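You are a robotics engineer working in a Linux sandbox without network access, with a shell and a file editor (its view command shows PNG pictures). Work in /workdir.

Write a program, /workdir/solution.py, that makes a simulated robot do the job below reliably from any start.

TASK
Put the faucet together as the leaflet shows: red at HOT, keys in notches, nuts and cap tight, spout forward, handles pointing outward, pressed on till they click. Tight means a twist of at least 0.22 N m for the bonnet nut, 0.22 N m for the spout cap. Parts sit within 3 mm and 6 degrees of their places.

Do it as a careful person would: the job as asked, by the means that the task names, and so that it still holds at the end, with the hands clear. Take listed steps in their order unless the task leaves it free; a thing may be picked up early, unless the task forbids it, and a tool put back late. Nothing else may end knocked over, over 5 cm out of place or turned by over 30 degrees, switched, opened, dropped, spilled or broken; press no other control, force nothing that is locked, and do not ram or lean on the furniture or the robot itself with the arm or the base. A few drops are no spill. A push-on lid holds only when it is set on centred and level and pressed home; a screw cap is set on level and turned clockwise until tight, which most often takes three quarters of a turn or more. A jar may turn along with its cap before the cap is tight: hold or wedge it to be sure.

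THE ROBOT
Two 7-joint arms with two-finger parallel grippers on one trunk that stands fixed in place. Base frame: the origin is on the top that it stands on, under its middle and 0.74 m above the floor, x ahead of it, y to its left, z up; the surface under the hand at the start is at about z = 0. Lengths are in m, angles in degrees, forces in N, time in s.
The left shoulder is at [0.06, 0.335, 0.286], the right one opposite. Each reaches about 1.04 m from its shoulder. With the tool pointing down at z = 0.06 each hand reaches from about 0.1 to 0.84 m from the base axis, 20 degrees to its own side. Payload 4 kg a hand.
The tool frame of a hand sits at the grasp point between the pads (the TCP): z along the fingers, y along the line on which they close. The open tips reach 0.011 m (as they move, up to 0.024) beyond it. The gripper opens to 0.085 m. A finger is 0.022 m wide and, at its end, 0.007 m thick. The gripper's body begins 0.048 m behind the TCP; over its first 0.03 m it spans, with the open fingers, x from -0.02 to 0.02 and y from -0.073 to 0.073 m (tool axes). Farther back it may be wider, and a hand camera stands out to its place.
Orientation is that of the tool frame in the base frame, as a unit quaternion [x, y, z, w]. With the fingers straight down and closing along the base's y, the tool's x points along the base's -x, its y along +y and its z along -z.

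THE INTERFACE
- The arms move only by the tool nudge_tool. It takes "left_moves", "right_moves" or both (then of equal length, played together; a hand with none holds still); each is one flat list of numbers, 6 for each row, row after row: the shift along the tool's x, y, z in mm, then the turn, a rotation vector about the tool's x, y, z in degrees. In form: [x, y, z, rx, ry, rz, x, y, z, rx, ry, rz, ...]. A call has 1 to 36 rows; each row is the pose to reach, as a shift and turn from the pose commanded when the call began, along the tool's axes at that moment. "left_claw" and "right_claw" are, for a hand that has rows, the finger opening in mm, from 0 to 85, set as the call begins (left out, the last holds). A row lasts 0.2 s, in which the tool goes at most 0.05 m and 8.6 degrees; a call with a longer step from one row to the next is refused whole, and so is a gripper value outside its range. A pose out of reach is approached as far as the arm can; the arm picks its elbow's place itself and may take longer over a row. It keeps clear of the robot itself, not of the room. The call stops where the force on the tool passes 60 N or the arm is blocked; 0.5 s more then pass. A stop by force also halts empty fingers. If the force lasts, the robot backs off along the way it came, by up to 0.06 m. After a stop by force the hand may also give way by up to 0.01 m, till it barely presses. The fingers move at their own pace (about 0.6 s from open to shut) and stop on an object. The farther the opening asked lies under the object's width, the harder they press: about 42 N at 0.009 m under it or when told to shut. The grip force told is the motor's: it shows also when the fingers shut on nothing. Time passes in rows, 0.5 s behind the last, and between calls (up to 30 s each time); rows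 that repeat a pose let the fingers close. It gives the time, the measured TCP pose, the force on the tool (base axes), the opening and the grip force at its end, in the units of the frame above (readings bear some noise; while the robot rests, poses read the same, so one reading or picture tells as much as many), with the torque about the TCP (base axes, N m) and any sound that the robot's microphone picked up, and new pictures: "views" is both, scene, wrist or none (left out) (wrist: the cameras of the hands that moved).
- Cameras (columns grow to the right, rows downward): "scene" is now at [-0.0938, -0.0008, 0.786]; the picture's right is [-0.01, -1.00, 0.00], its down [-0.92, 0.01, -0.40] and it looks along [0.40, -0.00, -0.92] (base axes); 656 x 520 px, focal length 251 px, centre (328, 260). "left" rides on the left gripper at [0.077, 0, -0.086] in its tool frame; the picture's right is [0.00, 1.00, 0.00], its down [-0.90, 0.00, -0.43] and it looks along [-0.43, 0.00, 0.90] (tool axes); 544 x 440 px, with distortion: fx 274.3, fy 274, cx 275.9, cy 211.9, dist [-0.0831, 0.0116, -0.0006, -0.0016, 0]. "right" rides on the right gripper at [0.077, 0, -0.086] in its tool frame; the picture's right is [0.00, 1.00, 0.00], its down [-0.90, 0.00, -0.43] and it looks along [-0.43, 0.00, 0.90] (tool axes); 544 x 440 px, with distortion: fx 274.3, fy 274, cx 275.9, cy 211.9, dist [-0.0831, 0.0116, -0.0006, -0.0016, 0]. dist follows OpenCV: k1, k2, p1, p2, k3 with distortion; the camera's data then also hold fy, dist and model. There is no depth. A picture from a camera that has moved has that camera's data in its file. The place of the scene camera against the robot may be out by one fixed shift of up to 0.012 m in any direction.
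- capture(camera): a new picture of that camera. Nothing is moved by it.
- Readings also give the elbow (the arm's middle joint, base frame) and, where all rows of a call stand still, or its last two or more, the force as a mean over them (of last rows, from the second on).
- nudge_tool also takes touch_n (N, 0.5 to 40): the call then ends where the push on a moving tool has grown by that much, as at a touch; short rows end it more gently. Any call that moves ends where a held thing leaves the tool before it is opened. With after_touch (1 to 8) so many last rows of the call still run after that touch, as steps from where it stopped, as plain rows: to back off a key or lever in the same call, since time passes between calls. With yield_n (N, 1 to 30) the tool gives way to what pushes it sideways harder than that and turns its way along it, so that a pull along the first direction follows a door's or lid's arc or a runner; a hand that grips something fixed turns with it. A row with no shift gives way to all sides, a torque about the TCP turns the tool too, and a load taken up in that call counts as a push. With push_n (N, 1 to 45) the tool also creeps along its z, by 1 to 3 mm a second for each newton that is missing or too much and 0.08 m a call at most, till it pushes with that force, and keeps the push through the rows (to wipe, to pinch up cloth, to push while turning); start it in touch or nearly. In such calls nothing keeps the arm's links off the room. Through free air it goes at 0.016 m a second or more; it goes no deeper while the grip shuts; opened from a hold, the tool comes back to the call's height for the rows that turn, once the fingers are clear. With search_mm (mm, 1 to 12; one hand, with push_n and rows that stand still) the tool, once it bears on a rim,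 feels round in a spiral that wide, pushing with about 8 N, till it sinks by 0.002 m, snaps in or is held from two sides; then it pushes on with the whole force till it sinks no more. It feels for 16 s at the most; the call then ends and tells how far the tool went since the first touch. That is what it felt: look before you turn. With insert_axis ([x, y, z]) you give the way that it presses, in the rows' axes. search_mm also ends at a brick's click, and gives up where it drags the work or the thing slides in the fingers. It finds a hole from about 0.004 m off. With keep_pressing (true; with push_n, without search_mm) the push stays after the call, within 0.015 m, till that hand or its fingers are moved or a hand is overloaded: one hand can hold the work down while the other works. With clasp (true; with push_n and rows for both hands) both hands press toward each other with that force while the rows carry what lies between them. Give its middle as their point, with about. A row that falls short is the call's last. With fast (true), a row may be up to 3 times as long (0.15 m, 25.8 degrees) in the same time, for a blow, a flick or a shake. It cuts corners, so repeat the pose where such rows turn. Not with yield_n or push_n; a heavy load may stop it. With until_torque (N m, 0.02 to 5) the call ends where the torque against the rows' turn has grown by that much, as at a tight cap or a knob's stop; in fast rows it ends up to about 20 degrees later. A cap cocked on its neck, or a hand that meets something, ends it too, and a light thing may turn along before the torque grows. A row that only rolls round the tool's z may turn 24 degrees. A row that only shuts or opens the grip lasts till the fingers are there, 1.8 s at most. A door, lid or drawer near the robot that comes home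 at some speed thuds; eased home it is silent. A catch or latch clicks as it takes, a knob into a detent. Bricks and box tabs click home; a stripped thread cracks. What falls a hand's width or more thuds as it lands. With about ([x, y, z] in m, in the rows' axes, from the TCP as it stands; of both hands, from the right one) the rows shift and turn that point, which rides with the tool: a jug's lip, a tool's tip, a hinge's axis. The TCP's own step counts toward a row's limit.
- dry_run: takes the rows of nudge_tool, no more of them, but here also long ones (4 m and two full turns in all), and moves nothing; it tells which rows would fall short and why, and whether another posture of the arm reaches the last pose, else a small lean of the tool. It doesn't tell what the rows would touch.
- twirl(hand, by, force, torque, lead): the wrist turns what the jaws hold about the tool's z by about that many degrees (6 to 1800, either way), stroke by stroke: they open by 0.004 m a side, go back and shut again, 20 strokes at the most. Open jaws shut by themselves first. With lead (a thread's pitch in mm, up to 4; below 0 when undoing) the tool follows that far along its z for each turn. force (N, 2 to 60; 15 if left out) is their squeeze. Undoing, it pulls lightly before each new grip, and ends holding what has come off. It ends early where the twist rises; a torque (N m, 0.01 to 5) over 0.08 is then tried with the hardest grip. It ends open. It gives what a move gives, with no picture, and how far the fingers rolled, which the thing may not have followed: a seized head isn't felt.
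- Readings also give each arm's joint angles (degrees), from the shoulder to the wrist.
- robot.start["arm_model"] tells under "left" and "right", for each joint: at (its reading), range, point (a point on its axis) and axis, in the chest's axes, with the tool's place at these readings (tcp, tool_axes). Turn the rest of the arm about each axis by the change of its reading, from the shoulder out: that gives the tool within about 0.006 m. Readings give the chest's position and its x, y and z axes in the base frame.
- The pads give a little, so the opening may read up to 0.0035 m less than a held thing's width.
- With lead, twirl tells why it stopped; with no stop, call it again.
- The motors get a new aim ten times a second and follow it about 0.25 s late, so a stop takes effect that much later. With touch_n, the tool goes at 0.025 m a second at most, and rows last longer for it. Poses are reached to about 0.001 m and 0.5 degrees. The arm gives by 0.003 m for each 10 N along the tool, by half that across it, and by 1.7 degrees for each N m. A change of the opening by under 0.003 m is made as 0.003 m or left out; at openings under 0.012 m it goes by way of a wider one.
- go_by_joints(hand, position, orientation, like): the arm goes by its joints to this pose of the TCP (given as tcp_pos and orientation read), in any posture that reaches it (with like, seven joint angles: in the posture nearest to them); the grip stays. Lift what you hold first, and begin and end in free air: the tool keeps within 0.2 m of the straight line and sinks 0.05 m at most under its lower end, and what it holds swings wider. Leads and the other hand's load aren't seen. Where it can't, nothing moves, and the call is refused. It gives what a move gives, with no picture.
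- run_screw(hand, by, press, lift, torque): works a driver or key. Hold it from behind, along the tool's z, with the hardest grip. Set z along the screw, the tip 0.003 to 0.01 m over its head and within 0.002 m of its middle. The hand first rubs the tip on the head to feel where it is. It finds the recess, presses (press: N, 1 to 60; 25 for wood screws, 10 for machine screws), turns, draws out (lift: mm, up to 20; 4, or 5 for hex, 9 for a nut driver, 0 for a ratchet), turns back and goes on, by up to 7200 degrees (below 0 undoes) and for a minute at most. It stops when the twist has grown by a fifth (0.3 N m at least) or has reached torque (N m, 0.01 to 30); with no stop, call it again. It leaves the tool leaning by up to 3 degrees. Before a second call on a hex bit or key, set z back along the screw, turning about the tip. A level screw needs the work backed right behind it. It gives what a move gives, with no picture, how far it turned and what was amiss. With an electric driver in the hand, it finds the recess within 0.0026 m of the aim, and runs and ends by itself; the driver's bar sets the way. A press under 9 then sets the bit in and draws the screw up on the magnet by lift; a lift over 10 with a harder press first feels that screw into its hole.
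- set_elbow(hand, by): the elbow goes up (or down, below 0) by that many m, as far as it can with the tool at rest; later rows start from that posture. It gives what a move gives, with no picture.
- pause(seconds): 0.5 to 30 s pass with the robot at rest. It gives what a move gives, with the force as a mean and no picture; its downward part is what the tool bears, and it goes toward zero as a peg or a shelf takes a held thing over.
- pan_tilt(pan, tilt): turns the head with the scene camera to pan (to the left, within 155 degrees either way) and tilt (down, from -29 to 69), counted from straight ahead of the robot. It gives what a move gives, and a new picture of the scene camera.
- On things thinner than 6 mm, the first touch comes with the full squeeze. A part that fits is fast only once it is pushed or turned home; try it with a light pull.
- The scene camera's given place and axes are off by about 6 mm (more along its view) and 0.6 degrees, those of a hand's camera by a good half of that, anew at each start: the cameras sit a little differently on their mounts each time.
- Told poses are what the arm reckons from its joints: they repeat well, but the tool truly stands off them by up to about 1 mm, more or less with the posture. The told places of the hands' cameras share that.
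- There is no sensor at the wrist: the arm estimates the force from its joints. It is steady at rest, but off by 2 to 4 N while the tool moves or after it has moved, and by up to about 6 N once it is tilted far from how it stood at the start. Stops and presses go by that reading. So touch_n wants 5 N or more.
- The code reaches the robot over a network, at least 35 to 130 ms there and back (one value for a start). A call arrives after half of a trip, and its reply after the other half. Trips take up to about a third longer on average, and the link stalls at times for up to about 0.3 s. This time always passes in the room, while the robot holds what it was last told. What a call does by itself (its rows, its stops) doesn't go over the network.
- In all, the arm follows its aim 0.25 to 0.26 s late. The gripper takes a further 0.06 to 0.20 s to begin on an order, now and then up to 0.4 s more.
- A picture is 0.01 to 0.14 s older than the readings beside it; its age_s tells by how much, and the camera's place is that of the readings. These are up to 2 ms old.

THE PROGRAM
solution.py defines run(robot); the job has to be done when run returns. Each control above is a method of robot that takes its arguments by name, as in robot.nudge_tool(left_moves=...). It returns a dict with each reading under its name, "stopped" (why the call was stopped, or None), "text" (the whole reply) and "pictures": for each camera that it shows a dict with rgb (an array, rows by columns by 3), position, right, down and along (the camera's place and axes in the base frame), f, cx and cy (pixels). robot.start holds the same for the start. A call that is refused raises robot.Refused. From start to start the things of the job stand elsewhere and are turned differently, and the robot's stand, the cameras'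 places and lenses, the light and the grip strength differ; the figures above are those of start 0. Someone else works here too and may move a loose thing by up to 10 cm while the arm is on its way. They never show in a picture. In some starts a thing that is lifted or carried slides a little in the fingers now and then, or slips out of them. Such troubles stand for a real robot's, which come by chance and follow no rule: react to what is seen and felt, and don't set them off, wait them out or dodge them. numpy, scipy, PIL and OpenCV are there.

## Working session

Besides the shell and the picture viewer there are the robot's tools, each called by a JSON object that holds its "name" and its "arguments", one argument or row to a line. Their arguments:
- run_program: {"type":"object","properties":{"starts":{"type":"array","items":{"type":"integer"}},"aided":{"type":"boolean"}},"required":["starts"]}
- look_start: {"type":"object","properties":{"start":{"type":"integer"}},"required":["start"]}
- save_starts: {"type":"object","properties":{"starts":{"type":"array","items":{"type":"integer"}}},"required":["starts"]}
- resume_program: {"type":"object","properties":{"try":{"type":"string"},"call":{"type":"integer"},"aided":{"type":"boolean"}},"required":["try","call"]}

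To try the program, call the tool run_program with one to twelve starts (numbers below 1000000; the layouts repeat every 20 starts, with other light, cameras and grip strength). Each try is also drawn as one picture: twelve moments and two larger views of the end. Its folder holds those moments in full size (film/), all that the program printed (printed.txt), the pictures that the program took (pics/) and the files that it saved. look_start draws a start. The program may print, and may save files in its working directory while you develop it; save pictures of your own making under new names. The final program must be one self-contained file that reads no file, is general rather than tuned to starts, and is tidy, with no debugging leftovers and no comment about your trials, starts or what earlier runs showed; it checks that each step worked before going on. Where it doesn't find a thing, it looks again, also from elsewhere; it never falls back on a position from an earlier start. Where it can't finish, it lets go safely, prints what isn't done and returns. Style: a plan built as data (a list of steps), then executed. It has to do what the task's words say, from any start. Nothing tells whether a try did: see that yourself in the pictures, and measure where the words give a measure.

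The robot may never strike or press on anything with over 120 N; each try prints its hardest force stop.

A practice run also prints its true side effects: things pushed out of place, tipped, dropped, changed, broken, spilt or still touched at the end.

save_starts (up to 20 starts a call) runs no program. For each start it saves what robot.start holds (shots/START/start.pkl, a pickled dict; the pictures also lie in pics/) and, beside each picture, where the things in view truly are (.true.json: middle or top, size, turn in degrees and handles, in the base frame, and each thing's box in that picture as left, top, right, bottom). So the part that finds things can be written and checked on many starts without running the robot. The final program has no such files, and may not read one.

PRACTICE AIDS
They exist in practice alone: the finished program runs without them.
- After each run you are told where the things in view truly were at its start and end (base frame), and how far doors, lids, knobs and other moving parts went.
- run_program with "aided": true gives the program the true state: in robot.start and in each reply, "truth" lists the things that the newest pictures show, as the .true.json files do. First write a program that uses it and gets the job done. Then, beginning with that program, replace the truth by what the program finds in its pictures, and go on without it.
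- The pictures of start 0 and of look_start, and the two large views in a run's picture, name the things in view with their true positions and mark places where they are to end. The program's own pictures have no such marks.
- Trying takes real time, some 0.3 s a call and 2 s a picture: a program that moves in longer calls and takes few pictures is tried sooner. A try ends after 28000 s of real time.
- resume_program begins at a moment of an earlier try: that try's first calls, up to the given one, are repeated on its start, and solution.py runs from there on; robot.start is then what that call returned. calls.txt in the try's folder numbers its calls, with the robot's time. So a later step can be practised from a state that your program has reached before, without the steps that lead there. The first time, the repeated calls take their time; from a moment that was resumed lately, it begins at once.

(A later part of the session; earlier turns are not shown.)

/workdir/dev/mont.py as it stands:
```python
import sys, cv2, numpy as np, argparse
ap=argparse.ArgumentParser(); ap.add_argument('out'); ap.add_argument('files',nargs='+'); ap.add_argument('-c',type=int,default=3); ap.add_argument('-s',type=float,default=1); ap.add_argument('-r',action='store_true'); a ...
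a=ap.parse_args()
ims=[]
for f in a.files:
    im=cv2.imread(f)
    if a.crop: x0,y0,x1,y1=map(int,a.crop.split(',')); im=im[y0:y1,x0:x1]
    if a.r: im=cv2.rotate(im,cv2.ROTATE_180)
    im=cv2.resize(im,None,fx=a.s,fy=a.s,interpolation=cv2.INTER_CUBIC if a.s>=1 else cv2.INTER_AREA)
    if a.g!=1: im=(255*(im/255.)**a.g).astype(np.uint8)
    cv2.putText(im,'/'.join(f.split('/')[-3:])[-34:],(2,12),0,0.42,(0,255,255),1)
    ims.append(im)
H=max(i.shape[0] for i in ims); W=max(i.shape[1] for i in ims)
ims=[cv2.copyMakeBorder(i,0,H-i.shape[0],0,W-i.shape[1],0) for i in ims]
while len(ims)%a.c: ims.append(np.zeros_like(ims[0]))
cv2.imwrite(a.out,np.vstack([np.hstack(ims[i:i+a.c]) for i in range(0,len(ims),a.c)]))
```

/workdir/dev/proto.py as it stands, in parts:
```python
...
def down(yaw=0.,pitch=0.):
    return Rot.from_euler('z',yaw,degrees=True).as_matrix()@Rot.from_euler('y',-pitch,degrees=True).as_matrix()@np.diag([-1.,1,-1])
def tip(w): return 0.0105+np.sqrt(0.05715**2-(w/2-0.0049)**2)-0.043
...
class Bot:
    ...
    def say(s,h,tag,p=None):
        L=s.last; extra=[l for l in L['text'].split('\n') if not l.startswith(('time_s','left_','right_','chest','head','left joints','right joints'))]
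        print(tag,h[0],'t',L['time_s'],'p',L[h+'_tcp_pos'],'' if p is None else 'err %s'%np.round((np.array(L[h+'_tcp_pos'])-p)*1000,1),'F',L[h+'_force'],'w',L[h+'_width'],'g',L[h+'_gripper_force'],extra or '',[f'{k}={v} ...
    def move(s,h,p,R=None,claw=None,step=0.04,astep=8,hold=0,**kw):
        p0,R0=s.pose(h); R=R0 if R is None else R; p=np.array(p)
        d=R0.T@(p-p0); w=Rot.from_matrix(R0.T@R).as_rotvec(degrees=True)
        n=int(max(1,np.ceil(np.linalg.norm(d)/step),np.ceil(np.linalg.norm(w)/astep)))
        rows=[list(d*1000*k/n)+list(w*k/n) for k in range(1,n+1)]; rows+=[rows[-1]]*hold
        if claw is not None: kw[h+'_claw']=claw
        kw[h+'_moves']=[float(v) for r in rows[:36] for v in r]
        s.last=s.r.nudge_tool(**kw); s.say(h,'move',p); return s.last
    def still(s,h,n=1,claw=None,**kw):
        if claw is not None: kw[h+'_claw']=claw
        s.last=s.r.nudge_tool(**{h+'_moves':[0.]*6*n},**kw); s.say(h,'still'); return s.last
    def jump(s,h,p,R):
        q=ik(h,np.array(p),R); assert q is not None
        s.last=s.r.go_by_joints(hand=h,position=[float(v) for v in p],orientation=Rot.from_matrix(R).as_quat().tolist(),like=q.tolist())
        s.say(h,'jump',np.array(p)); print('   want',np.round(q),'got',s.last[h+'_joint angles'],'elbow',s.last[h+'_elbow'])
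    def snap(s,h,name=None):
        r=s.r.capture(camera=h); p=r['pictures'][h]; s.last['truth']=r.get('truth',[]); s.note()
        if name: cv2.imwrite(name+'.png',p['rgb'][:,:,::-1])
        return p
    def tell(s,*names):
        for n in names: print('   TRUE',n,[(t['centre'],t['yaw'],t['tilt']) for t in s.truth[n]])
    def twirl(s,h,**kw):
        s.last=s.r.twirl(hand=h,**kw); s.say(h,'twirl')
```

View /tmp/a.png

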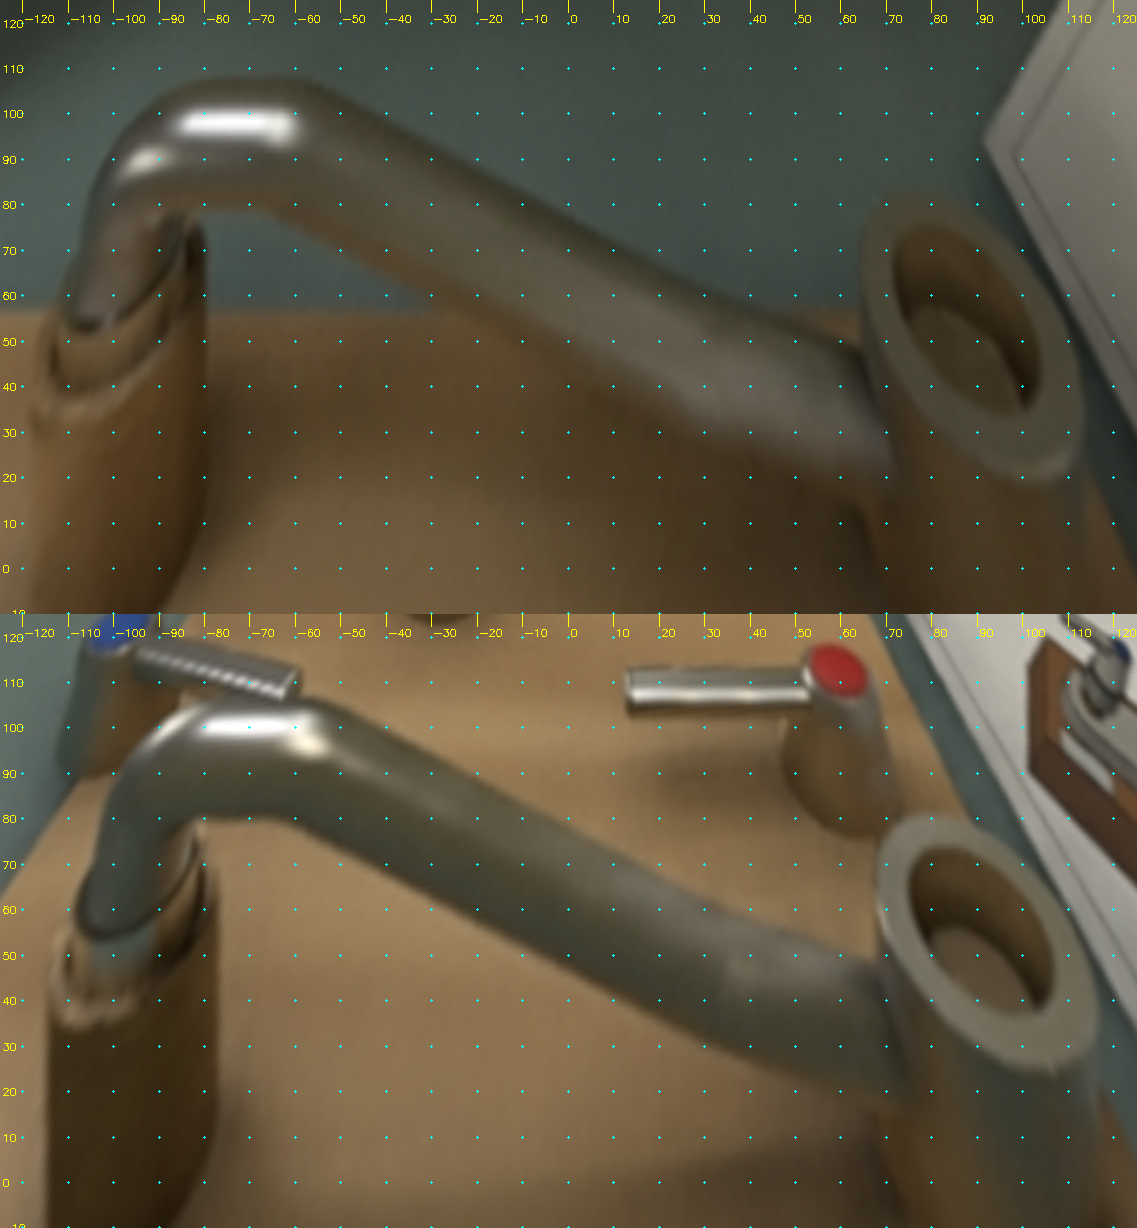

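```bash
cd /workdir; tail -3 runs/007_start5/calls.txt; cat dev/proto.py > solution.py; cat >> solution.py <<'EOF'
def pick(b,h,c,z,yaw,w,open_,hi=.23):
    b.jump(h,[c[0],c[1],hi],down(yaw))
    b.move(h,[c[0],c[1],z+.03],down(yaw),claw=open_)
    b.move(h,[c[0],c[1],z],down(yaw),step=.015)
    b.snap(h)
    b.still(h,1,claw=0)
    b.move(h,[c[0],c[1],hi],down(yaw),step=.025)
def run(robot):
    b=Bot(robot)
    b.jump('right',[.3,-.5,.25],down(-90))
    h='left'; post=[.4,-.21]; R=down(0)
    gz=.018+tip(.041)
    b.jump(h,[.4,.265,.23],R)
    pick(b,h,[.4445,.265],.009+gz,0,.041,60,.22)
    b.snap(h); b.tell('spout')
    b.jump(h,[*post,0.22],R)
    b.move(h,[*post,0.142+gz+.01],R)
    b.move(h,[*post,0.142+gz+.004],R)
    b.snap(h); b.tell('spout')
    b.move(h,[*post,0.07+gz],R,step=.004,touch_n=6)
    b.snap(h); b.tell('spout')
    b.still(h,15,push_n=20)
    b.snap(h); b.tell('spout')
    b.still(h,1,claw=60)
    b.move(h,[*post,0.22],R)
    b.last=robot.pause(seconds=.5); b.say(h,'pause')
    b.snap(h); b.tell('spout')
    b.jump(h,[0.33,0.33,0.3],down(90))
    h='right'; R=down(-90)
    gz=.008+tip(.04)
    pick(b,h,[.297,.115],.009+gz,-90,.04,60,.23)
    b.jump(h,[*post,0.23],R)
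    b.move(h,[*post,0.142+gz+.004],R)
    b.snap(h); b.tell('spout cap')
    b.move(h,[*post,0.11+gz],R,step=.004,touch_n=6)
    b.snap(h); b.tell('spout cap')
    for k in range(3):
        b.twirl(h,by=1800,torque=.4,lead=1.5)
        b.snap(h); b.tell('spout cap','spout')
        if 'torque' in b.last['text']: break
    b.move(h,[*post,0.24])
    b.snap(h); b.tell('spout cap','spout')
EOF
```

```text
101 342.9 s nudge_tool
102 344.3 s nudge_tool
103 344.4 s capture
```

{"name": "resume_program", "arguments": {
  "try": "007_start5",
  "call": 102,
  "aided": true
}}

```text
start 5: the program ran to its end; ended at 402 s after 41 calls; force stops 0; side effects: none; picture: runs/008_start5/film.png
truly, at the start (base frame, m): red cartridge middle [0.058, -0.113, 0.031], turned 139.0 degrees; blue cartridge middle [0.25, 0.07, 0.04], turned 101.0 degrees; diverter valve middle [0.438, 0.013, 0.029], turned -44.0 degrees; bearing ring middle [0.198, -0.13, 0.004], turned -132.0 degrees; spout middle [0.356, 0.265, 0.059], turned -90.0 degrees; bonnet nut middle [0.443, 0.083, 0.021], turned -178.0 degrees; hot handle middle [0.416, 0.19, 0.026], turned 0.0 degrees; bonnet nut middle [0.384, 0.05, 0.021], turned 172.0 degrees; cold handle middle [0.218, 0.18, 0.026], turned -166.0 degrees; spout cap middle [0.297, 0.115, 0.026], turned 90.0 degrees; leaflet middle [0.594, 0.13, 0.133], turned -90.0 degrees; faucet parts board middle [0.335, 0.15, 0.031], turned -90.0 degrees; faucet body middle [0.4, -0.21, 0.071], turned -90.0 degrees
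truly, at the end (base frame, m): red cartridge middle [0.4, -0.11, 0.103], turned -90.0 degrees; blue cartridge middle [0.4, -0.31, 0.103], turned 90.0 degrees; diverter valve middle [0.399, -0.21, 0.134], turned -39.0 degrees; bearing ring middle [0.399, -0.21, 0.076], turned -131.0 degrees; spout middle [0.328, -0.154, 0.06], turned 81.0 degrees; bonnet nut middle [0.4, -0.109, 0.1], turned 162.0 degrees; hot handle middle [0.181, 0.211, 0.013], turned -88.0 degrees; bonnet nut middle [0.399, -0.312, 0.1], turned 152.0 degrees; cold handle middle [0.146, 0.195, 0.017], turned -91.0 degrees; spout cap middle [0.114, 0.114, 0.02], turned 93.0 degrees; faucet body middle [0.4, -0.21, 0.071], turned -90.0 degrees; faucet parts board middle [0.352, 0.156, 0.031], turned -90.0 degrees; leaflet middle [0.604, 0.128, 0.133], turned -90.0 degrees
 [ -0.  -4.   0. 112.  -0.  72.  90.] got [5.1, -4.2, 4.9, 112.0, 0.4, 72.1, 89.7] elbow [0.03, 0.338, 0.705]
jump r t 382.8 p [0.2966, 0.1147, 0.2302] err [-0.4 -0.3  0.2] F [-1.6, 0.3, -1.1] w 0.0597 g 0.0  
   want [62. 30.  0. 81.  0. 69. 28.] got [60.9, 29.9, -1.8, 80.8, 1.2, 69.2, 27.2] elbow [0.1671, -0.1501, 0.6511]
move r t 384.4 p [0.2969, 0.1155, 0.0688] err [-0.1  0.5 -0.8] F [-2.8, 1.6, 1.6] w 0.0597 g 0.0  
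move r t 385.4 p [0.2969, 0.1145, 0.0394] err [-0.1 -0.5 -0.2] F [-1.8, 2.5, 0.4] w 0.0597 g 0.0  
still r t 386.8 p [0.2969, 0.1148, 0.0397]  F [0.2, 0.8, -1.3] w 0.0 g 28.3  
move r t 389.0 p [0.2965, 0.1155, 0.2311] err [-0.5  0.5  1.1] F [-1.8, 1.5, -0.6] w 0.0 g 28.6  
jump r t 392.0 p [0.3996, -0.2101, 0.2298] err [-0.4 -0.1 -0.2] F [-1.7, 2.8, -0.6] w 0.0 g 28.6  
   want [ 19.  12.   0. 108.   0.  60.  71.] got [20.7, 12.1, 1.7, 108.0, -0.4, 59.9, 71.1] elbow [0.1451, -0.304, 0.697]
move r t 392.9 p [0.4006, -0.2096, 0.1781] err [0.6 0.4 1.5] F [-3.2, 0.0, 4.9] w 0.0 g 29.6  
   TRUE spout cap [([0.114, 0.114, 0.02], 93.0, 90)]
move r t 394.1 p [0.4008, -0.2095, 0.1781] err [ 0.8  0.5 37.5] F [-1.8, 0.8, -0.5] w 0.0 g 30.0 ["stopped in row 2 (right hand): the force on the tool changed by as much as was asked; the commanded pose now lies on the row's line, as far along as the tool got"] 
   TRUE spout cap [([0.114, 0.114, 0.02], 93.0, 90)]
twirl r t 396.2 p [0.4006, -0.2096, 0.1781]  F [-2.3, 0.7, -1.3] w 0.0 g 28.5 ['fingers rolled: 0.0', 'strokes: 0', 'stopped: the jaws are shut, and hold nothing'] ['fingers rolled=0.0', 'strokes=0']
   TRUE spout cap [([0.114, 0.114, 0.02], 93.0, 90)]
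   TRUE spout [([0.328, -0.154, 0.06], 81.0, 170)]
twirl r t 398.4 p [0.4006, -0.2096, 0.1781]  F [-2.2, 0.6, -1.3] w 0.0 g 28.7 ['fingers rolled: 0.0', 'strokes: 0', 'stopped: the jaws are shut, and hold nothing'] ['fingers rolled=0.0', 'strokes=0']
   TRUE spout cap [([0.114, 0.114, 0.02], 93.0, 90)]
   TRUE spout [([0.328, -0.154, 0.06], 81.0, 170)]
twirl r t 400.6 p [0.4006, -0.2096, 0.1781]  F [-2.2, 0.7, -1.3] w 0.0 g 28.1 ['fingers rolled: 0.0', 'strokes: 0', 'stopped: the jaws are shut, and hold nothing'] ['fingers rolled=0.0', 'strokes=0']
   TRUE spout cap [([0.114, 0.114, 0.02], 93.0, 90)]
   TRUE spout [([0.328, -0.154, 0.06], 81.0, 170)]
move r t 401.6 p [0.3996, -0.2101, 0.241] err [-0.4 -0.1  1. ] F [-0.2, 1.7, -2.6] w 0.0 g 28.4  
   TRUE spout cap [([0.114, 0.114, 0.02], 93.0, 90)]
   TRUE spout [([0.328, -0.154, 0.06], 81.0, 170)]
```

```bash
cd /workdir; cat runs/008*/printed.txt | grep -v want | cut -c1-200 | head -24; tail -2 runs/008*/calls.txt; python3 dev/mont.py /tmp/a.png $(ls runs/008*/pics/*.png | tail -n 12) -c 6 -s 1.2 --crop 151,30,401,390
```

```text
jump r t 347.4 p [0.3001, -0.5003, 0.25] err [ 0.1 -0.3  0. ] F [-0.5, 2.5, -0.2] w 0.0597 g 0.1  
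jump l t 352.1 p [0.4003, 0.2649, 0.2295] err [ 0.3 -0.1 -0.5] F [-1.4, 0.5, 0.3] w 0.0851 g 0.1  
jump l t 353.2 p [0.4447, 0.2651, 0.2199] err [ 0.2  0.1 -0.1] F [-2.1, 0.1, -0.7] w 0.0851 g 0.1  
move l t 354.6 p [0.4436, 0.2647, 0.0793] err [-0.9 -0.3 -0.2] F [-1.4, -1.0, 0.3] w 0.0604 g 0.0  
move l t 355.6 p [0.4453, 0.2655, 0.0497] err [0.8 0.5 0.2] F [-0.3, 0.0, -0.6] w 0.0604 g 0.0  
still l t 357.4 p [0.4454, 0.2655, 0.0496]  F [-0.1, 0.1, -0.5] w 0.0405 g 40.1  
move l t 359.4 p [0.4439, 0.2651, 0.2209] err [-0.6  0.1  0.9] F [-0.7, 0.4, -3.5] w 0.0405 g 40.2  
   TRUE spout [([0.356, 0.266, 0.166], -90.0, 39)]
jump l t 363.1 p [0.4003, -0.21, 0.2197] err [ 0.3  0.  -0.3] F [-1.5, -0.5, -4.9] w 0.0405 g 39.8  
move l t 364.0 p [0.3999, -0.2115, 0.203] err [-0.1 -1.5 10.5] F [-1.4, 1.3, 10.7] w 0.0405 g 40.4  
move l t 364.8 p [0.4001, -0.2111, 0.1988] err [ 0.1 -1.1 12.3] F [-3.9, 3.5, 29.9] w 0.0405 g 39.9  
   TRUE spout [([0.314, -0.211, 0.145], -90.0, 42)]
move l t 366.1 p [0.4004, -0.211, 0.1965] err [ 0.4 -1.  86. ] F [-0.2, 0.3, -2.9] w 0.0405 g 40.1 ["stopped in row 2 (left hand): the force on the tool changed by as much as was asked; the commanded 
   TRUE spout [([0.314, -0.211, 0.145], -90.0, 44)]
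still l t 369.8 p [0.4005, -0.2111, 0.1944]  F [-1.3, 0.6, 17.1] w 0.0405 g 39.6  
   TRUE spout [([0.314, -0.211, 0.142], -90.0, 44)]
still l t 371.4 p [0.401, -0.2111, 0.1942]  F [-1.0, -0.2, -1.0] w 0.0604 g 0.3  
move l t 372.2 p [0.3984, -0.2083, 0.2046] err [ -1.6   1.7 -15.4] F [0.0, -1.2, -0.5] w 0.06 g 0.0  
pause l t 373.3 p [0.3984, -0.2083, 0.2047]  F [0.0, -1.3, -0.6] w 0.06 g 0.1  
   TRUE spout [([0.328, -0.154, 0.06], 81.0, 170)]
jump l t 377.1 p [0.3301, 0.3298, 0.3] err [ 0.1 -0.2  0. ] F [-0.1, -1.9, -0.3] w 0.06 g 0.1  
jump r t 382.8 p [0.2966, 0.1147, 0.2302] err [-0.4 -0.3  0.2] F [-1.6, 0.3, -1.1] w 0.0597 g 0.0  
move r t 384.4 p [0.2969, 0.1155, 0.0688] err [-0.1  0.5 -0.8] F [-2.8, 1.6, 1.6] w 0.0597 g 0.0  
move r t 385.4 p [0.2969, 0.1145, 0.0394] err [-0.1 -0.5 -0.2] F [-1.8, 2.5, 0.4] w 0.0597 g 0.0  
142 401.6 s nudge_tool
143 401.7 s capture
```

View /tmp/a.png

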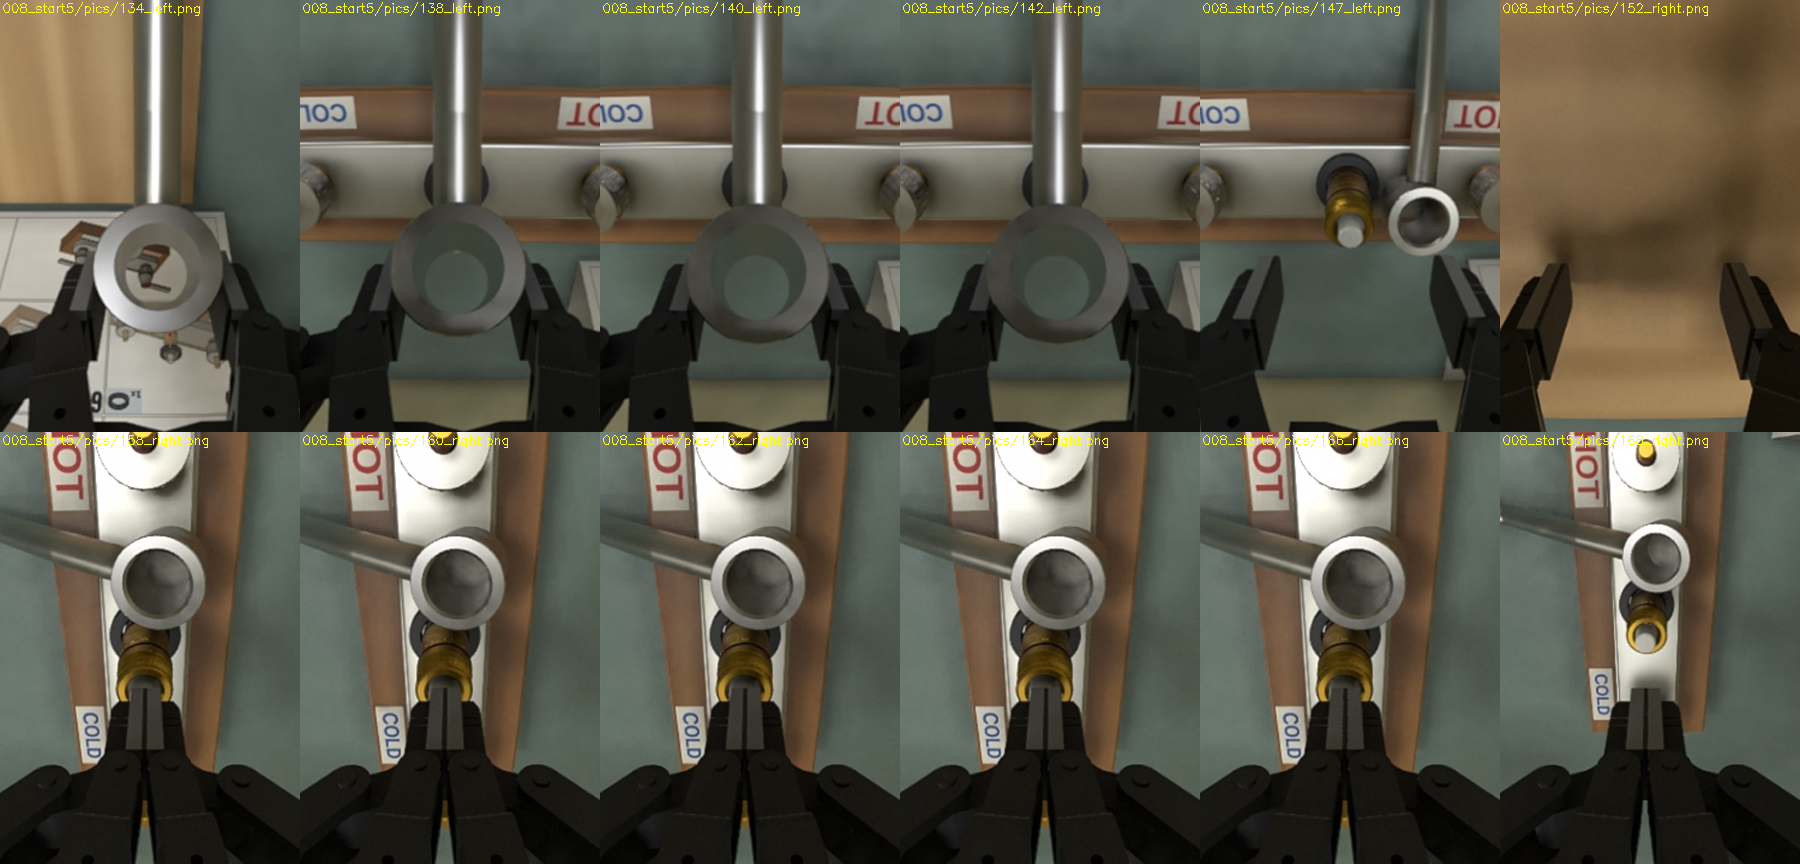

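```bash
cd /workdir; cat dev/proto.py > solution.py; cat >> solution.py <<'EOF'
def pick(b,h,c,z,yaw,w,open_,hi=.23):
    b.jump(h,[c[0],c[1],hi],down(yaw))
    b.move(h,[c[0],c[1],z+.03],down(yaw),claw=open_)
    b.move(h,[c[0],c[1],z],down(yaw),step=.015)
    b.snap(h)
    b.still(h,1,claw=0)
    b.move(h,[c[0],c[1],z+.06],down(yaw),step=.006)
    b.snap(h); b.tell('spout','faucet parts board')
    b.move(h,[c[0],c[1],hi],down(yaw),step=.025)
def run(robot):
    b=Bot(robot)
    b.jump('right',[.3,-.5,.25],down(-90))
    h='left'; post=[.4-.07,-.21]; R=down(180)
    gz=.044-.012+tip(.017)
    b.jump(h,[.3745,.265,.23],R); b.last=robot.pause(seconds=1); print(b.last['left_mean force'],b.last['left_moment'])
    pick(b,h,[.3745,.265],.009+gz,180,.041,45,.23)
    b.last=robot.pause(seconds=1); print(b.last['left_mean force'],b.last['left_moment'])
    b.snap(h); b.tell('spout')
    b.jump(h,[*post,0.23],R)
    b.snap(h); b.tell('spout')
    b.move(h,[*post,0.142+gz+.01],R)
    b.move(h,[*post,0.142+gz+.004],R)
    b.snap(h); b.tell('spout')
    b.move(h,[*post,0.07+gz],R,step=.004,touch_n=7)
    b.snap(h); b.tell('spout')
    b.still(h,15,push_n=10)
    b.snap(h); b.tell('spout')
    b.still(h,1,claw=45)
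    b.move(h,[*post,0.22],R)
    b.last=robot.pause(seconds=.5); b.say(h,'pause')
    b.snap(h); b.tell('spout')
    b.jump(h,[0.33,0.33,0.3],down(90))
    h='right'; R=down(-90);post=[.4,-.21]
    gz=.008+tip(.04)
    pick(b,h,[.297,.115],.009+gz,-90,.04,60,.23)
    b.jump(h,[*post,0.23],R)
    b.move(h,[*post,0.142+gz+.004],R)
    b.snap(h); b.tell('spout cap')
    b.move(h,[*post,0.11+gz],R,step=.004,touch_n=6)
    b.snap(h); b.tell('spout cap')
    for k in range(3):
        b.twirl(h,by=1800,torque=.4,lead=1.5)
        b.snap(h); b.tell('spout cap','spout')
        if 'torque' in b.last['text']: break
    b.move(h,[*post,0.24])
    b.snap(h); b.tell('spout cap','spout')
EOF
```

```text
(no output)
```

{"name": "resume_program", "arguments": {
  "try": "007_start5",
  "call": 102,
  "aided": true
}}

```text
start 5: the program ran to its end; ended at 505 s after 46 calls; force stops 0; side effects: none; picture: runs/009_start5/film.png
truly, at the start (base frame, m): red cartridge middle [0.058, -0.113, 0.031], turned 139.0 degrees; blue cartridge middle [0.25, 0.07, 0.04], turned 101.0 degrees; diverter valve middle [0.438, 0.013, 0.029], turned -44.0 degrees; bearing ring middle [0.198, -0.13, 0.004], turned -132.0 degrees; spout middle [0.356, 0.265, 0.059], turned -90.0 degrees; bonnet nut middle [0.443, 0.083, 0.021], turned -178.0 degrees; hot handle middle [0.416, 0.19, 0.026], turned 0.0 degrees; bonnet nut middle [0.384, 0.05, 0.021], turned 172.0 degrees; cold handle middle [0.218, 0.18, 0.026], turned -166.0 degrees; spout cap middle [0.297, 0.115, 0.026], turned 90.0 degrees; leaflet middle [0.594, 0.13, 0.133], turned -90.0 degrees; faucet parts board middle [0.335, 0.15, 0.031], turned -90.0 degrees; faucet body middle [0.4, -0.21, 0.071],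 turned -90.0 degrees
truly, at the end (base frame, m): red cartridge middle [0.4, -0.11, 0.103], turned -90.0 degrees; blue cartridge middle [0.4, -0.31, 0.103], turned 90.0 degrees; diverter valve middle [0.4, -0.21, 0.134], turned -44.0 degrees; bearing ring middle [0.399, -0.211, 0.076], turned -132.0 degrees; spout middle [0.311, -0.207, 0.13], turned -93.0 degrees; bonnet nut middle [0.4, -0.109, 0.1], turned 162.0 degrees; hot handle middle [0.416, 0.19, 0.026], turned 0.0 degrees; bonnet nut middle [0.399, -0.312, 0.1], turned 152.0 degrees; cold handle middle [0.218, 0.18, 0.026], turned -166.0 degrees; spout cap middle [0.4, -0.21, 0.147], turned 74.0 degrees; faucet body middle [0.4, -0.21, 0.071], turned -90.0 degrees; faucet parts board middle [0.335, 0.15, 0.031], turned -90.0 degrees; leaflet middle [0.594, 0.13, 0.133], turned -90.0 degrees
jump l t 391.2 p [0.3303, 0.3301, 0.2997] err [ 0.3  0.1 -0.3] F [-1.4, -0.1, -0.7] w 0.0452 g 0.0  
   want [ -0.  -4.   0. 112.  -0.  72.  90.] got [4.9, -4.1, 4.8, 111.9, 0.4, 72.2, 89.5] elbow [0.031, 0.338, 0.7059]
jump r t 397.0 p [0.2965, 0.1149, 0.23] err [-0.5 -0.1  0. ] F [-2.0, 0.9, -0.3] w 0.0597 g 0.1  
   want [62. 30.  0. 81.  0. 69. 28.] got [60.0, 30.0, -3.1, 80.8, 1.7, 69.2, 26.9] elbow [0.17, -0.1511, 0.6499]
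move r t 398.5 p [0.2969, 0.1143, 0.0695] err [-0.1 -0.7 -0.1] F [-0.9, 2.1, 0.2] w 0.0597 g 0.1  
move r t 399.5 p [0.2974, 0.1156, 0.0396] err [ 0.4  0.6 -0. ] F [-1.7, 1.3, 0.4] w 0.0597 g 0.1  
still r t 401.3 p [0.2974, 0.1156, 0.04]  F [-1.3, 1.6, 0.5] w 0.0395 g 39.8  
move r t 403.9 p [0.2965, 0.115, 0.1002] err [-0.5  0.   0.6] F [-1.7, 0.8, -3.9] w 0.0395 g 39.9  
   TRUE spout [([0.31, -0.211, 0.127], -90.0, 2)]
   TRUE faucet parts board [([0.335, 0.15, 0.031], -90.0, 0)]
move r t 405.7 p [0.2973, 0.1135, 0.2298] err [ 0.3 -1.5 -0.2] F [-2.0, 0.1, -4.3] w 0.0395 g 39.9  
jump r t 408.7 p [0.3997, -0.2098, 0.2298] err [-0.3  0.2 -0.2] F [-1.3, 3.4, -2.9] w 0.0395 g 39.5  
   want [ 19.  12.   0. 108.   0.  60.  71.] got [19.1, 12.1, -0.3, 108.1, 0.2, 59.7, 70.3] elbow [0.1451, -0.3061, 0.6971]
move r t 409.7 p [0.3999, -0.2104, 0.1769] err [-0.1 -0.4  0.3] F [-3.3, 0.5, -0.6] w 0.0395 g 39.6  
   TRUE spout cap [([0.4, -0.211, 0.163], 90.0, 0)]
move r t 411.3 p [0.3997, -0.2098, 0.1653] err [-0.3  0.2 24.7] F [0.0, 0.9, 1.5] w 0.0395 g 39.6 ["stopped in row 5 (right hand): the force on the tool changed by as much as was asked; the commanded pose now lies on the row's line, as far along as the tool got"] 
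   TRUE spout cap [([0.4, -0.21, 0.151], 90.0, 0)]
twirl r t 479.5 p [0.4001, -0.2103, 0.1612]  F [-1.8, 2.7, -0.3] w 0.058 g 0.1 ['fingers rolled: 1020.0', 'strokes: 6'] ['fingers rolled=1020.0', 'strokes=6']
   TRUE spout cap [([0.4, -0.21, 0.147], 150.0, 0)]
   TRUE spout [([0.311, -0.207, 0.13], -92.0, 0)]
twirl r t 503.7 p [0.3995, -0.2105, 0.1604]  F [-1.3, 0.2, -0.7] w 0.058 g 0.0 ['fingers rolled: 70.0', 'strokes: 3', 'stopped: the twist at the wrist rose to the torque asked for'] ['fingers rolled=70.0', 'strokes=3']
   TRUE spout cap [([0.4, -0.21, 0.147], 74.0, 0)]
   TRUE spout [([0.311, -0.207, 0.13], -93.0, 0)]
move r t 504.8 p [0.4005, -0.2103, 0.2399] err [ 0.5 -0.3 -0.1] F [-3.7, 1.6, -1.8] w 0.058 g 0.0  
   TRUE spout cap [([0.4, -0.21, 0.147], 74.0, 0)]
   TRUE spout [([0.311, -0.207, 0.13], -93.0, 0)]
```

```bash
cd /workdir; cat runs/009*/printed.txt | grep -v want | cut -c1-200 | head -30; tail -2 runs/009*/calls.txt; python3 dev/mont.py /tmp/a.png $(ls runs/009*/pics/*.png | tail -n 14) -c 7 -s 1.1 --crop 151,0,401,360
```

```text
jump r t 347.2 p [0.2997, -0.5001, 0.2499] err [-0.3 -0.1 -0.1] F [0.2, 3.9, -0.2] w 0.0597 g 0.1  
jump l t 353.1 p [0.3743, 0.2646, 0.23] err [-0.2 -0.4  0. ] F [-2.1, 1.0, -0.5] w 0.0851 g 0.1  
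[-2.1, 0.95, -0.47] [0.01, -0.02, 0.15]
jump l t 355.5 p [0.3744, 0.2646, 0.2301] err [-0.1 -0.4  0.1] F [-2.1, 1.0, -0.5] w 0.0851 g 0.0  
move l t 356.9 p [0.3746, 0.2654, 0.0956] err [0.1 0.4 0.1] F [0.1, -1.0, -1.1] w 0.0452 g 0.0  
move l t 358.2 p [0.3747, 0.2653, 0.0652] err [ 0.2  0.3 -0.3] F [-1.6, -1.1, -0.2] w 0.0452 g 0.1  
still l t 359.5 p [0.3748, 0.2651, 0.0655]  F [-1.7, -1.7, -0.4] w 0.0188 g 39.8  
move l t 362.2 p [0.3744, 0.265, 0.1255] err [-0.1  0.  -0. ] F [-0.4, -0.3, -4.0] w 0.0188 g 40.2  
   TRUE spout [([0.356, 0.265, 0.119], -89.0, 0)]
   TRUE faucet parts board [([0.335, 0.15, 0.031], -90.0, 0)]
move l t 363.9 p [0.3747, 0.2651, 0.2302] err [0.2 0.1 0.2] F [-0.8, -0.5, -4.5] w 0.0188 g 40.3  
[-0.97, -0.51, -4.22] [0.17, -0.17, 0.04]
   TRUE spout [([0.356, 0.265, 0.223], -90.0, 0)]
jump l t 369.0 p [0.3297, -0.2106, 0.2299] err [-0.3 -0.6 -0.1] F [1.0, 1.2, -2.7] w 0.0188 g 39.6  
   TRUE spout [([0.312, -0.21, 0.223], -90.0, 0)]
move l t 369.9 p [0.3299, -0.2098, 0.2092] err [-0.1  0.2  0.7] F [-0.7, 0.6, -2.2] w 0.0188 g 39.6  
move l t 370.7 p [0.3304, -0.2092, 0.2017] err [ 0.4  0.8 -0.8] F [-1.0, -0.5, -2.1] w 0.0188 g 40.0  
   TRUE spout [([0.312, -0.209, 0.195], -89.0, 0)]
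move l t 375.1 p [0.3293, -0.21, 0.1365] err [-0.7  0.  10. ] F [-2.2, 0.4, -2.6] w 0.0188 g 39.6 ["stopped in row 19 (left hand): the force on the tool changed by as much as was asked; the commanded 
   TRUE spout [([0.311, -0.21, 0.13], -90.0, 0)]
still l t 378.8 p [0.3281, -0.2111, 0.1347]  F [-6.2, 3.0, 7.2] w 0.0188 g 39.8  
   TRUE spout [([0.31, -0.211, 0.127], -90.0, 2)]
still l t 380.4 p [0.3281, -0.211, 0.135]  F [-1.1, -0.1, -0.4] w 0.0452 g 0.1  
move l t 381.6 p [0.3322, -0.2093, 0.2136] err [ 2.2  0.7 -6.4] F [-0.6, -0.7, -1.9] w 0.0452 g 0.1  
pause l t 382.7 p [0.332, -0.2096, 0.2138]  F [-0.4, 0.0, -2.1] w 0.0452 g 0.1  
   TRUE spout [([0.31, -0.211, 0.127], -90.0, 2)]
jump l t 391.2 p [0.3303, 0.3301, 0.2997] err [ 0.3  0.1 -0.3] F [-1.4, -0.1, -0.7] w 0.0452 g 0.0  
jump r t 397.0 p [0.2965, 0.1149, 0.23] err [-0.5 -0.1  0. ] F [-2.0, 0.9, -0.3] w 0.0597 g 0.1  
move r t 398.5 p [0.2969, 0.1143, 0.0695] err [-0.1 -0.7 -0.1] F [-0.9, 2.1, 0.2] w 0.0597 g 0.1  
move r t 399.5 p [0.2974, 0.1156, 0.0396] err [ 0.4  0.6 -0. ] F [-1.7, 1.3, 0.4] w 0.0597 g 0.1  
147 504.8 s nudge_tool
148 504.9 s capture
```

View /tmp/a.png

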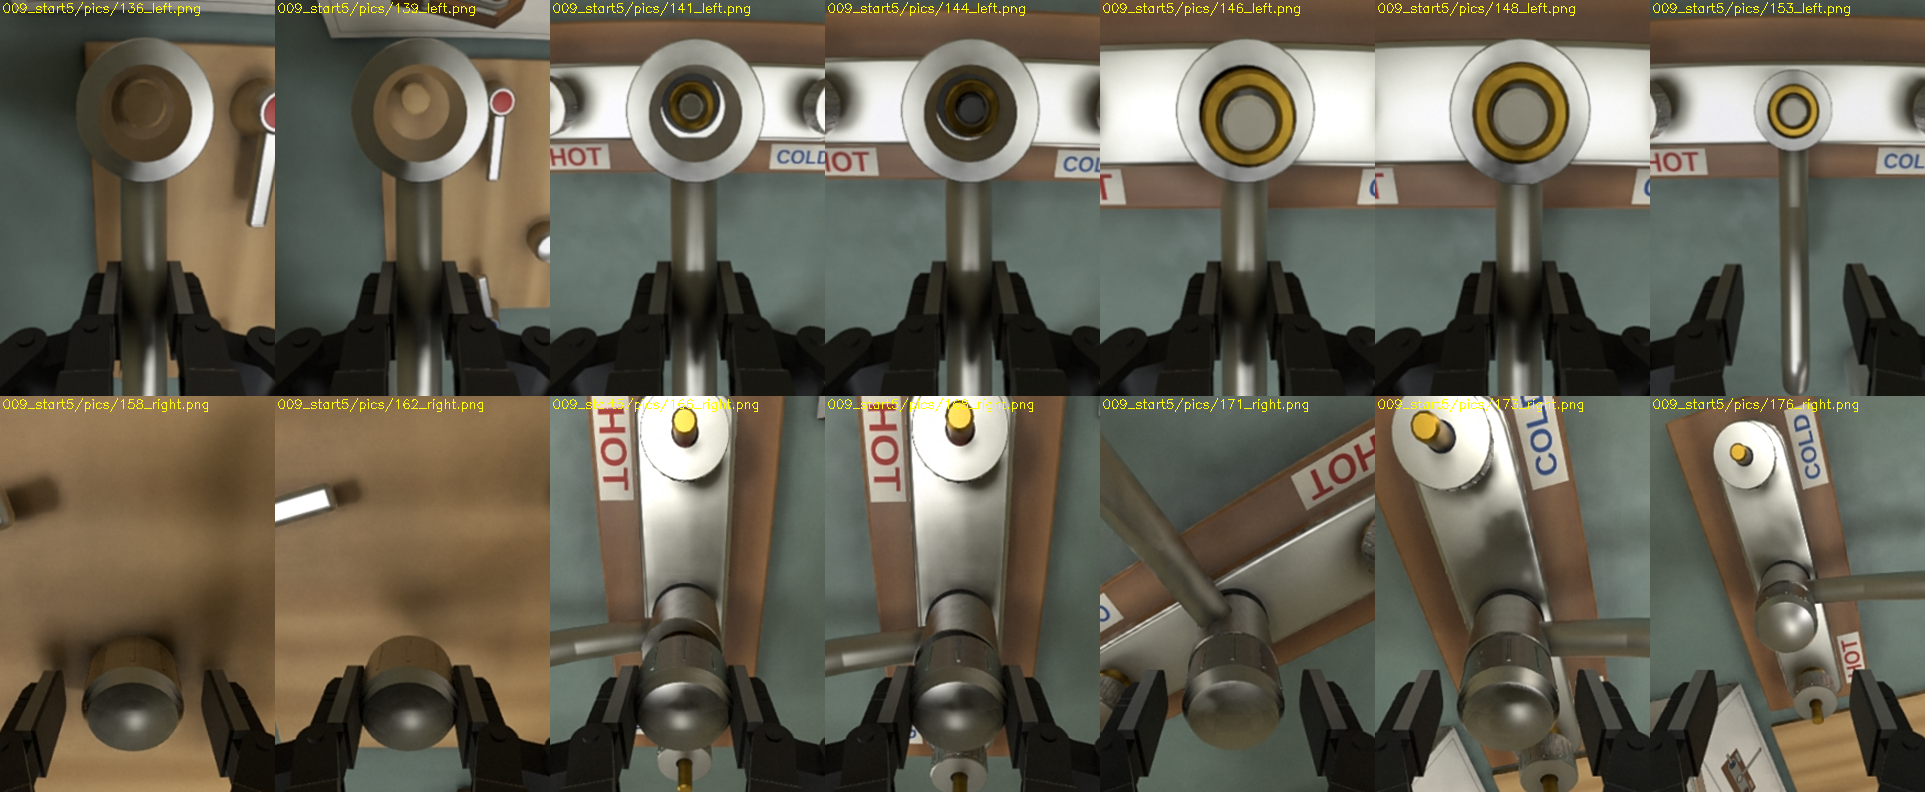

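```bash
cd /workdir
cat dev/proto.py > solution.py; cat >> solution.py <<'EOF'
def run(robot):
    b=Bot(robot); b.last=robot.pause(seconds=.5)
    b.jump('right',[.3,-.5,.25],down(-90))
    for h,name,c,yaw,seat,tyaw in [('left','hot handle',[.416,.19],0,[.4,-.1084],-90),('right','cold handle',[.218,.18],-166,[.4,-.3116],90)]:
        e=np.array([np.cos(np.radians(yaw)),np.sin(np.radians(yaw))]); hub=np.array(c)+.027*e; g=hub-.028*e
        gz=.019+tip(.011); y=yaw+180; R=down(y)
        b.jump(h,[*g,.22],R)
        b.move(h,[*g,.009+gz+.03],R,claw=35)
        b.move(h,[*g,.009+gz],R,step=.015)
        b.snap(h)
        b.still(h,1,claw=0)
        b.move(h,[*g,.22],R,step=.025)
        b.snap(h); b.tell(name)
        e=np.array([np.cos(np.radians(tyaw)),np.sin(np.radians(tyaw))]); g=np.array(seat)-.028*e; R=down(tyaw+180)
        b.jump(h,[*g,.22],R)
        b.move(h,[*g,.134+gz+.01],R)
        b.move(h,[*g,.134+gz+.004],R)
        b.snap(h); b.tell(name)
        b.move(h,[*g,.105+gz],R,step=.003,touch_n=6)
        b.snap(h); b.tell(name)
        b.still(h,1,claw=35)
        b.move(h,[*g,.21],R)
        b.snap(h); b.tell(name)
        b.move(h,[*seat,.2],R,claw=0)
        b.move(h,[*seat,.14],R,step=.004,touch_n=6)
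        b.snap(h); b.tell(name)
        for f in (10,20,30):
            b.still(h,10,push_n=f)
            b.snap(h); b.tell(name)
        b.move(h,[*seat,.25],R)
        b.snap(h); b.tell(name)
        if h=='left': b.jump(h,[0.33,0.33,0.3],down(90))
EOF
```

```text
(no output)
```

{"name": "resume_program", "arguments": {
  "try": "009_start5",
  "call": 147,
  "aided": true
}}

```text
start 5: the program ran to its end; ended at 591 s after 57 calls; force stops 0; side effects: none; picture: runs/010_start5/film.png
truly, at the start (base frame, m): red cartridge middle [0.058, -0.113, 0.031], turned 139.0 degrees; blue cartridge middle [0.25, 0.07, 0.04], turned 101.0 degrees; diverter valve middle [0.438, 0.013, 0.029], turned -44.0 degrees; bearing ring middle [0.198, -0.13, 0.004], turned -132.0 degrees; spout middle [0.356, 0.265, 0.059], turned -90.0 degrees; bonnet nut middle [0.443, 0.083, 0.021], turned -178.0 degrees; hot handle middle [0.416, 0.19, 0.026], turned 0.0 degrees; bonnet nut middle [0.384, 0.05, 0.021], turned 172.0 degrees; cold handle middle [0.218, 0.18, 0.026], turned -166.0 degrees; spout cap middle [0.297, 0.115, 0.026], turned 90.0 degrees; leaflet middle [0.594, 0.13, 0.133], turned -90.0 degrees; faucet parts board middle [0.335, 0.15, 0.031], turned -90.0 degrees; faucet body middle [0.4, -0.21, 0.071], turned -90.0 degrees
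truly, at the end (base frame, m): bearing ring middle [0.399, -0.211, 0.076], turned -132.0 degrees; spout middle [0.311, -0.207, 0.13], turned -93.0 degrees; bonnet nut middle [0.4, -0.109, 0.1], turned 162.0 degrees; hot handle middle [0.4, -0.081, 0.13], turned -90.0 degrees; bonnet nut middle [0.399, -0.312, 0.1], turned 152.0 degrees; cold handle middle [0.4, -0.339, 0.13], turned 90.0 degrees; spout cap middle [0.4, -0.21, 0.147], turned 74.0 degrees; faucet body middle [0.4, -0.21, 0.071], turned -90.0 degrees; faucet parts board middle [0.335, 0.15, 0.031], turned -90.0 degrees; leaflet middle [0.594, 0.13, 0.133], turned -90.0 degrees
[0.1349, -0.1049, 0.6331]
move r t 563.2 p [0.2186, 0.1801, 0.0828] err [-0.4 -0.1  0.2] F [-0.9, -0.9, 0.5] w 0.0352 g 0.0  
move r t 564.4 p [0.2188, 0.18, 0.0524] err [-0.2 -0.2 -0.2] F [-1.8, 0.3, -0.2] w 0.0352 g 0.0  
still r t 565.6 p [0.2188, 0.18, 0.0526]  F [-2.0, 1.4, 0.2] w 0.0127 g 40.0  
move r t 567.6 p [0.2186, 0.1797, 0.2202] err [-0.4 -0.5  0.2] F [-0.9, 2.2, -3.1] w 0.0127 g 40.1  
   TRUE cold handle [([0.218, 0.18, 0.193], -166.0, 0)]
jump r t 571.8 p [0.3996, -0.3402, 0.22] err [-0.4 -0.6  0. ] F [-1.9, 3.6, -0.6] w 0.0127 g 40.1  
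   want [ -2.  10.   0. 112.   0.  57.  92.] got [-1.5, 10.2, 0.6, 112.6, -0.2, 57.0, 92.2] elbow [0.1339, -0.3369, 0.6999]
move r t 572.6 p [0.4004, -0.3394, 0.1874] err [ 0.4  0.2 -0.2] F [-3.5, -0.5, -1.3] w 0.0127 g 39.9  
move r t 573.4 p [0.3998, -0.3395, 0.1821] err [-0.2  0.1  0.5] F [-3.2, 0.6, 0.4] w 0.0127 g 39.8  
   TRUE cold handle [([0.399, -0.339, 0.155], 90.0, 0)]
move r t 576.2 p [0.4001, -0.3396, 0.1583] err [0.1 0.  9.7] F [-2.1, -0.5, 1.8] w 0.0127 g 39.8 ["stopped in row 10 (right hand): the force on the tool changed by as much as was asked; the commanded pose now lies on the row's line, as far along as the tool got"] 
   TRUE cold handle [([0.4, -0.339, 0.132], 90.0, 0)]
still r t 577.4 p [0.4001, -0.3395, 0.1583]  F [-2.0, -0.1, 1.3] w 0.0348 g 0.0  
move r t 578.4 p [0.3999, -0.3396, 0.2105] err [-0.1  0.   0.5] F [-1.9, 0.4, -1.5] w 0.0348 g 0.1  
   TRUE cold handle [([0.4, -0.339, 0.132], 90.0, 0)]
move r t 579.8 p [0.3998, -0.3108, 0.1996] err [-0.2  0.8 -0.4] F [-2.3, -1.6, -0.1] w 0.0 g 32.5  
move r t 582.1 p [0.4012, -0.3116, 0.1726] err [ 1.2  0.  32.6] F [-1.0, 1.7, 0.1] w 0.0 g 32.6 ["stopped in row 9 (right hand): the force on the tool changed by as much as was asked; the commanded pose now lies on the row's line, as far along as the tool got"] 
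   TRUE cold handle [([0.4, -0.339, 0.132], 90.0, 0)]
still r t 584.8 p [0.4013, -0.3115, 0.1724]  F [-1.2, 1.1, 9.4] w 0.0 g 29.8  
   TRUE cold handle [([0.4, -0.339, 0.132], 90.0, 0)]
still r t 587.4 p [0.4014, -0.3116, 0.1714]  F [-4.6, 2.1, 17.6] w 0.0 g 29.9 ['heard: snap'] ['heard=snap']
   TRUE cold handle [([0.4, -0.339, 0.13], 90.0, 0)]
still r t 590.1 p [0.4014, -0.3116, 0.1713]  F [-7.8, 1.9, 29.9] w 0.0 g 30.1  
   TRUE cold handle [([0.4, -0.339, 0.13], 90.0, 0)]
move r t 591.1 p [0.3988, -0.3116, 0.2367] err [ -1.2   0.  -13.3] F [-1.6, 0.4, -1.2] w 0.0 g 32.0  
   TRUE cold handle [([0.4, -0.339, 0.13], 90.0, 0)]
```

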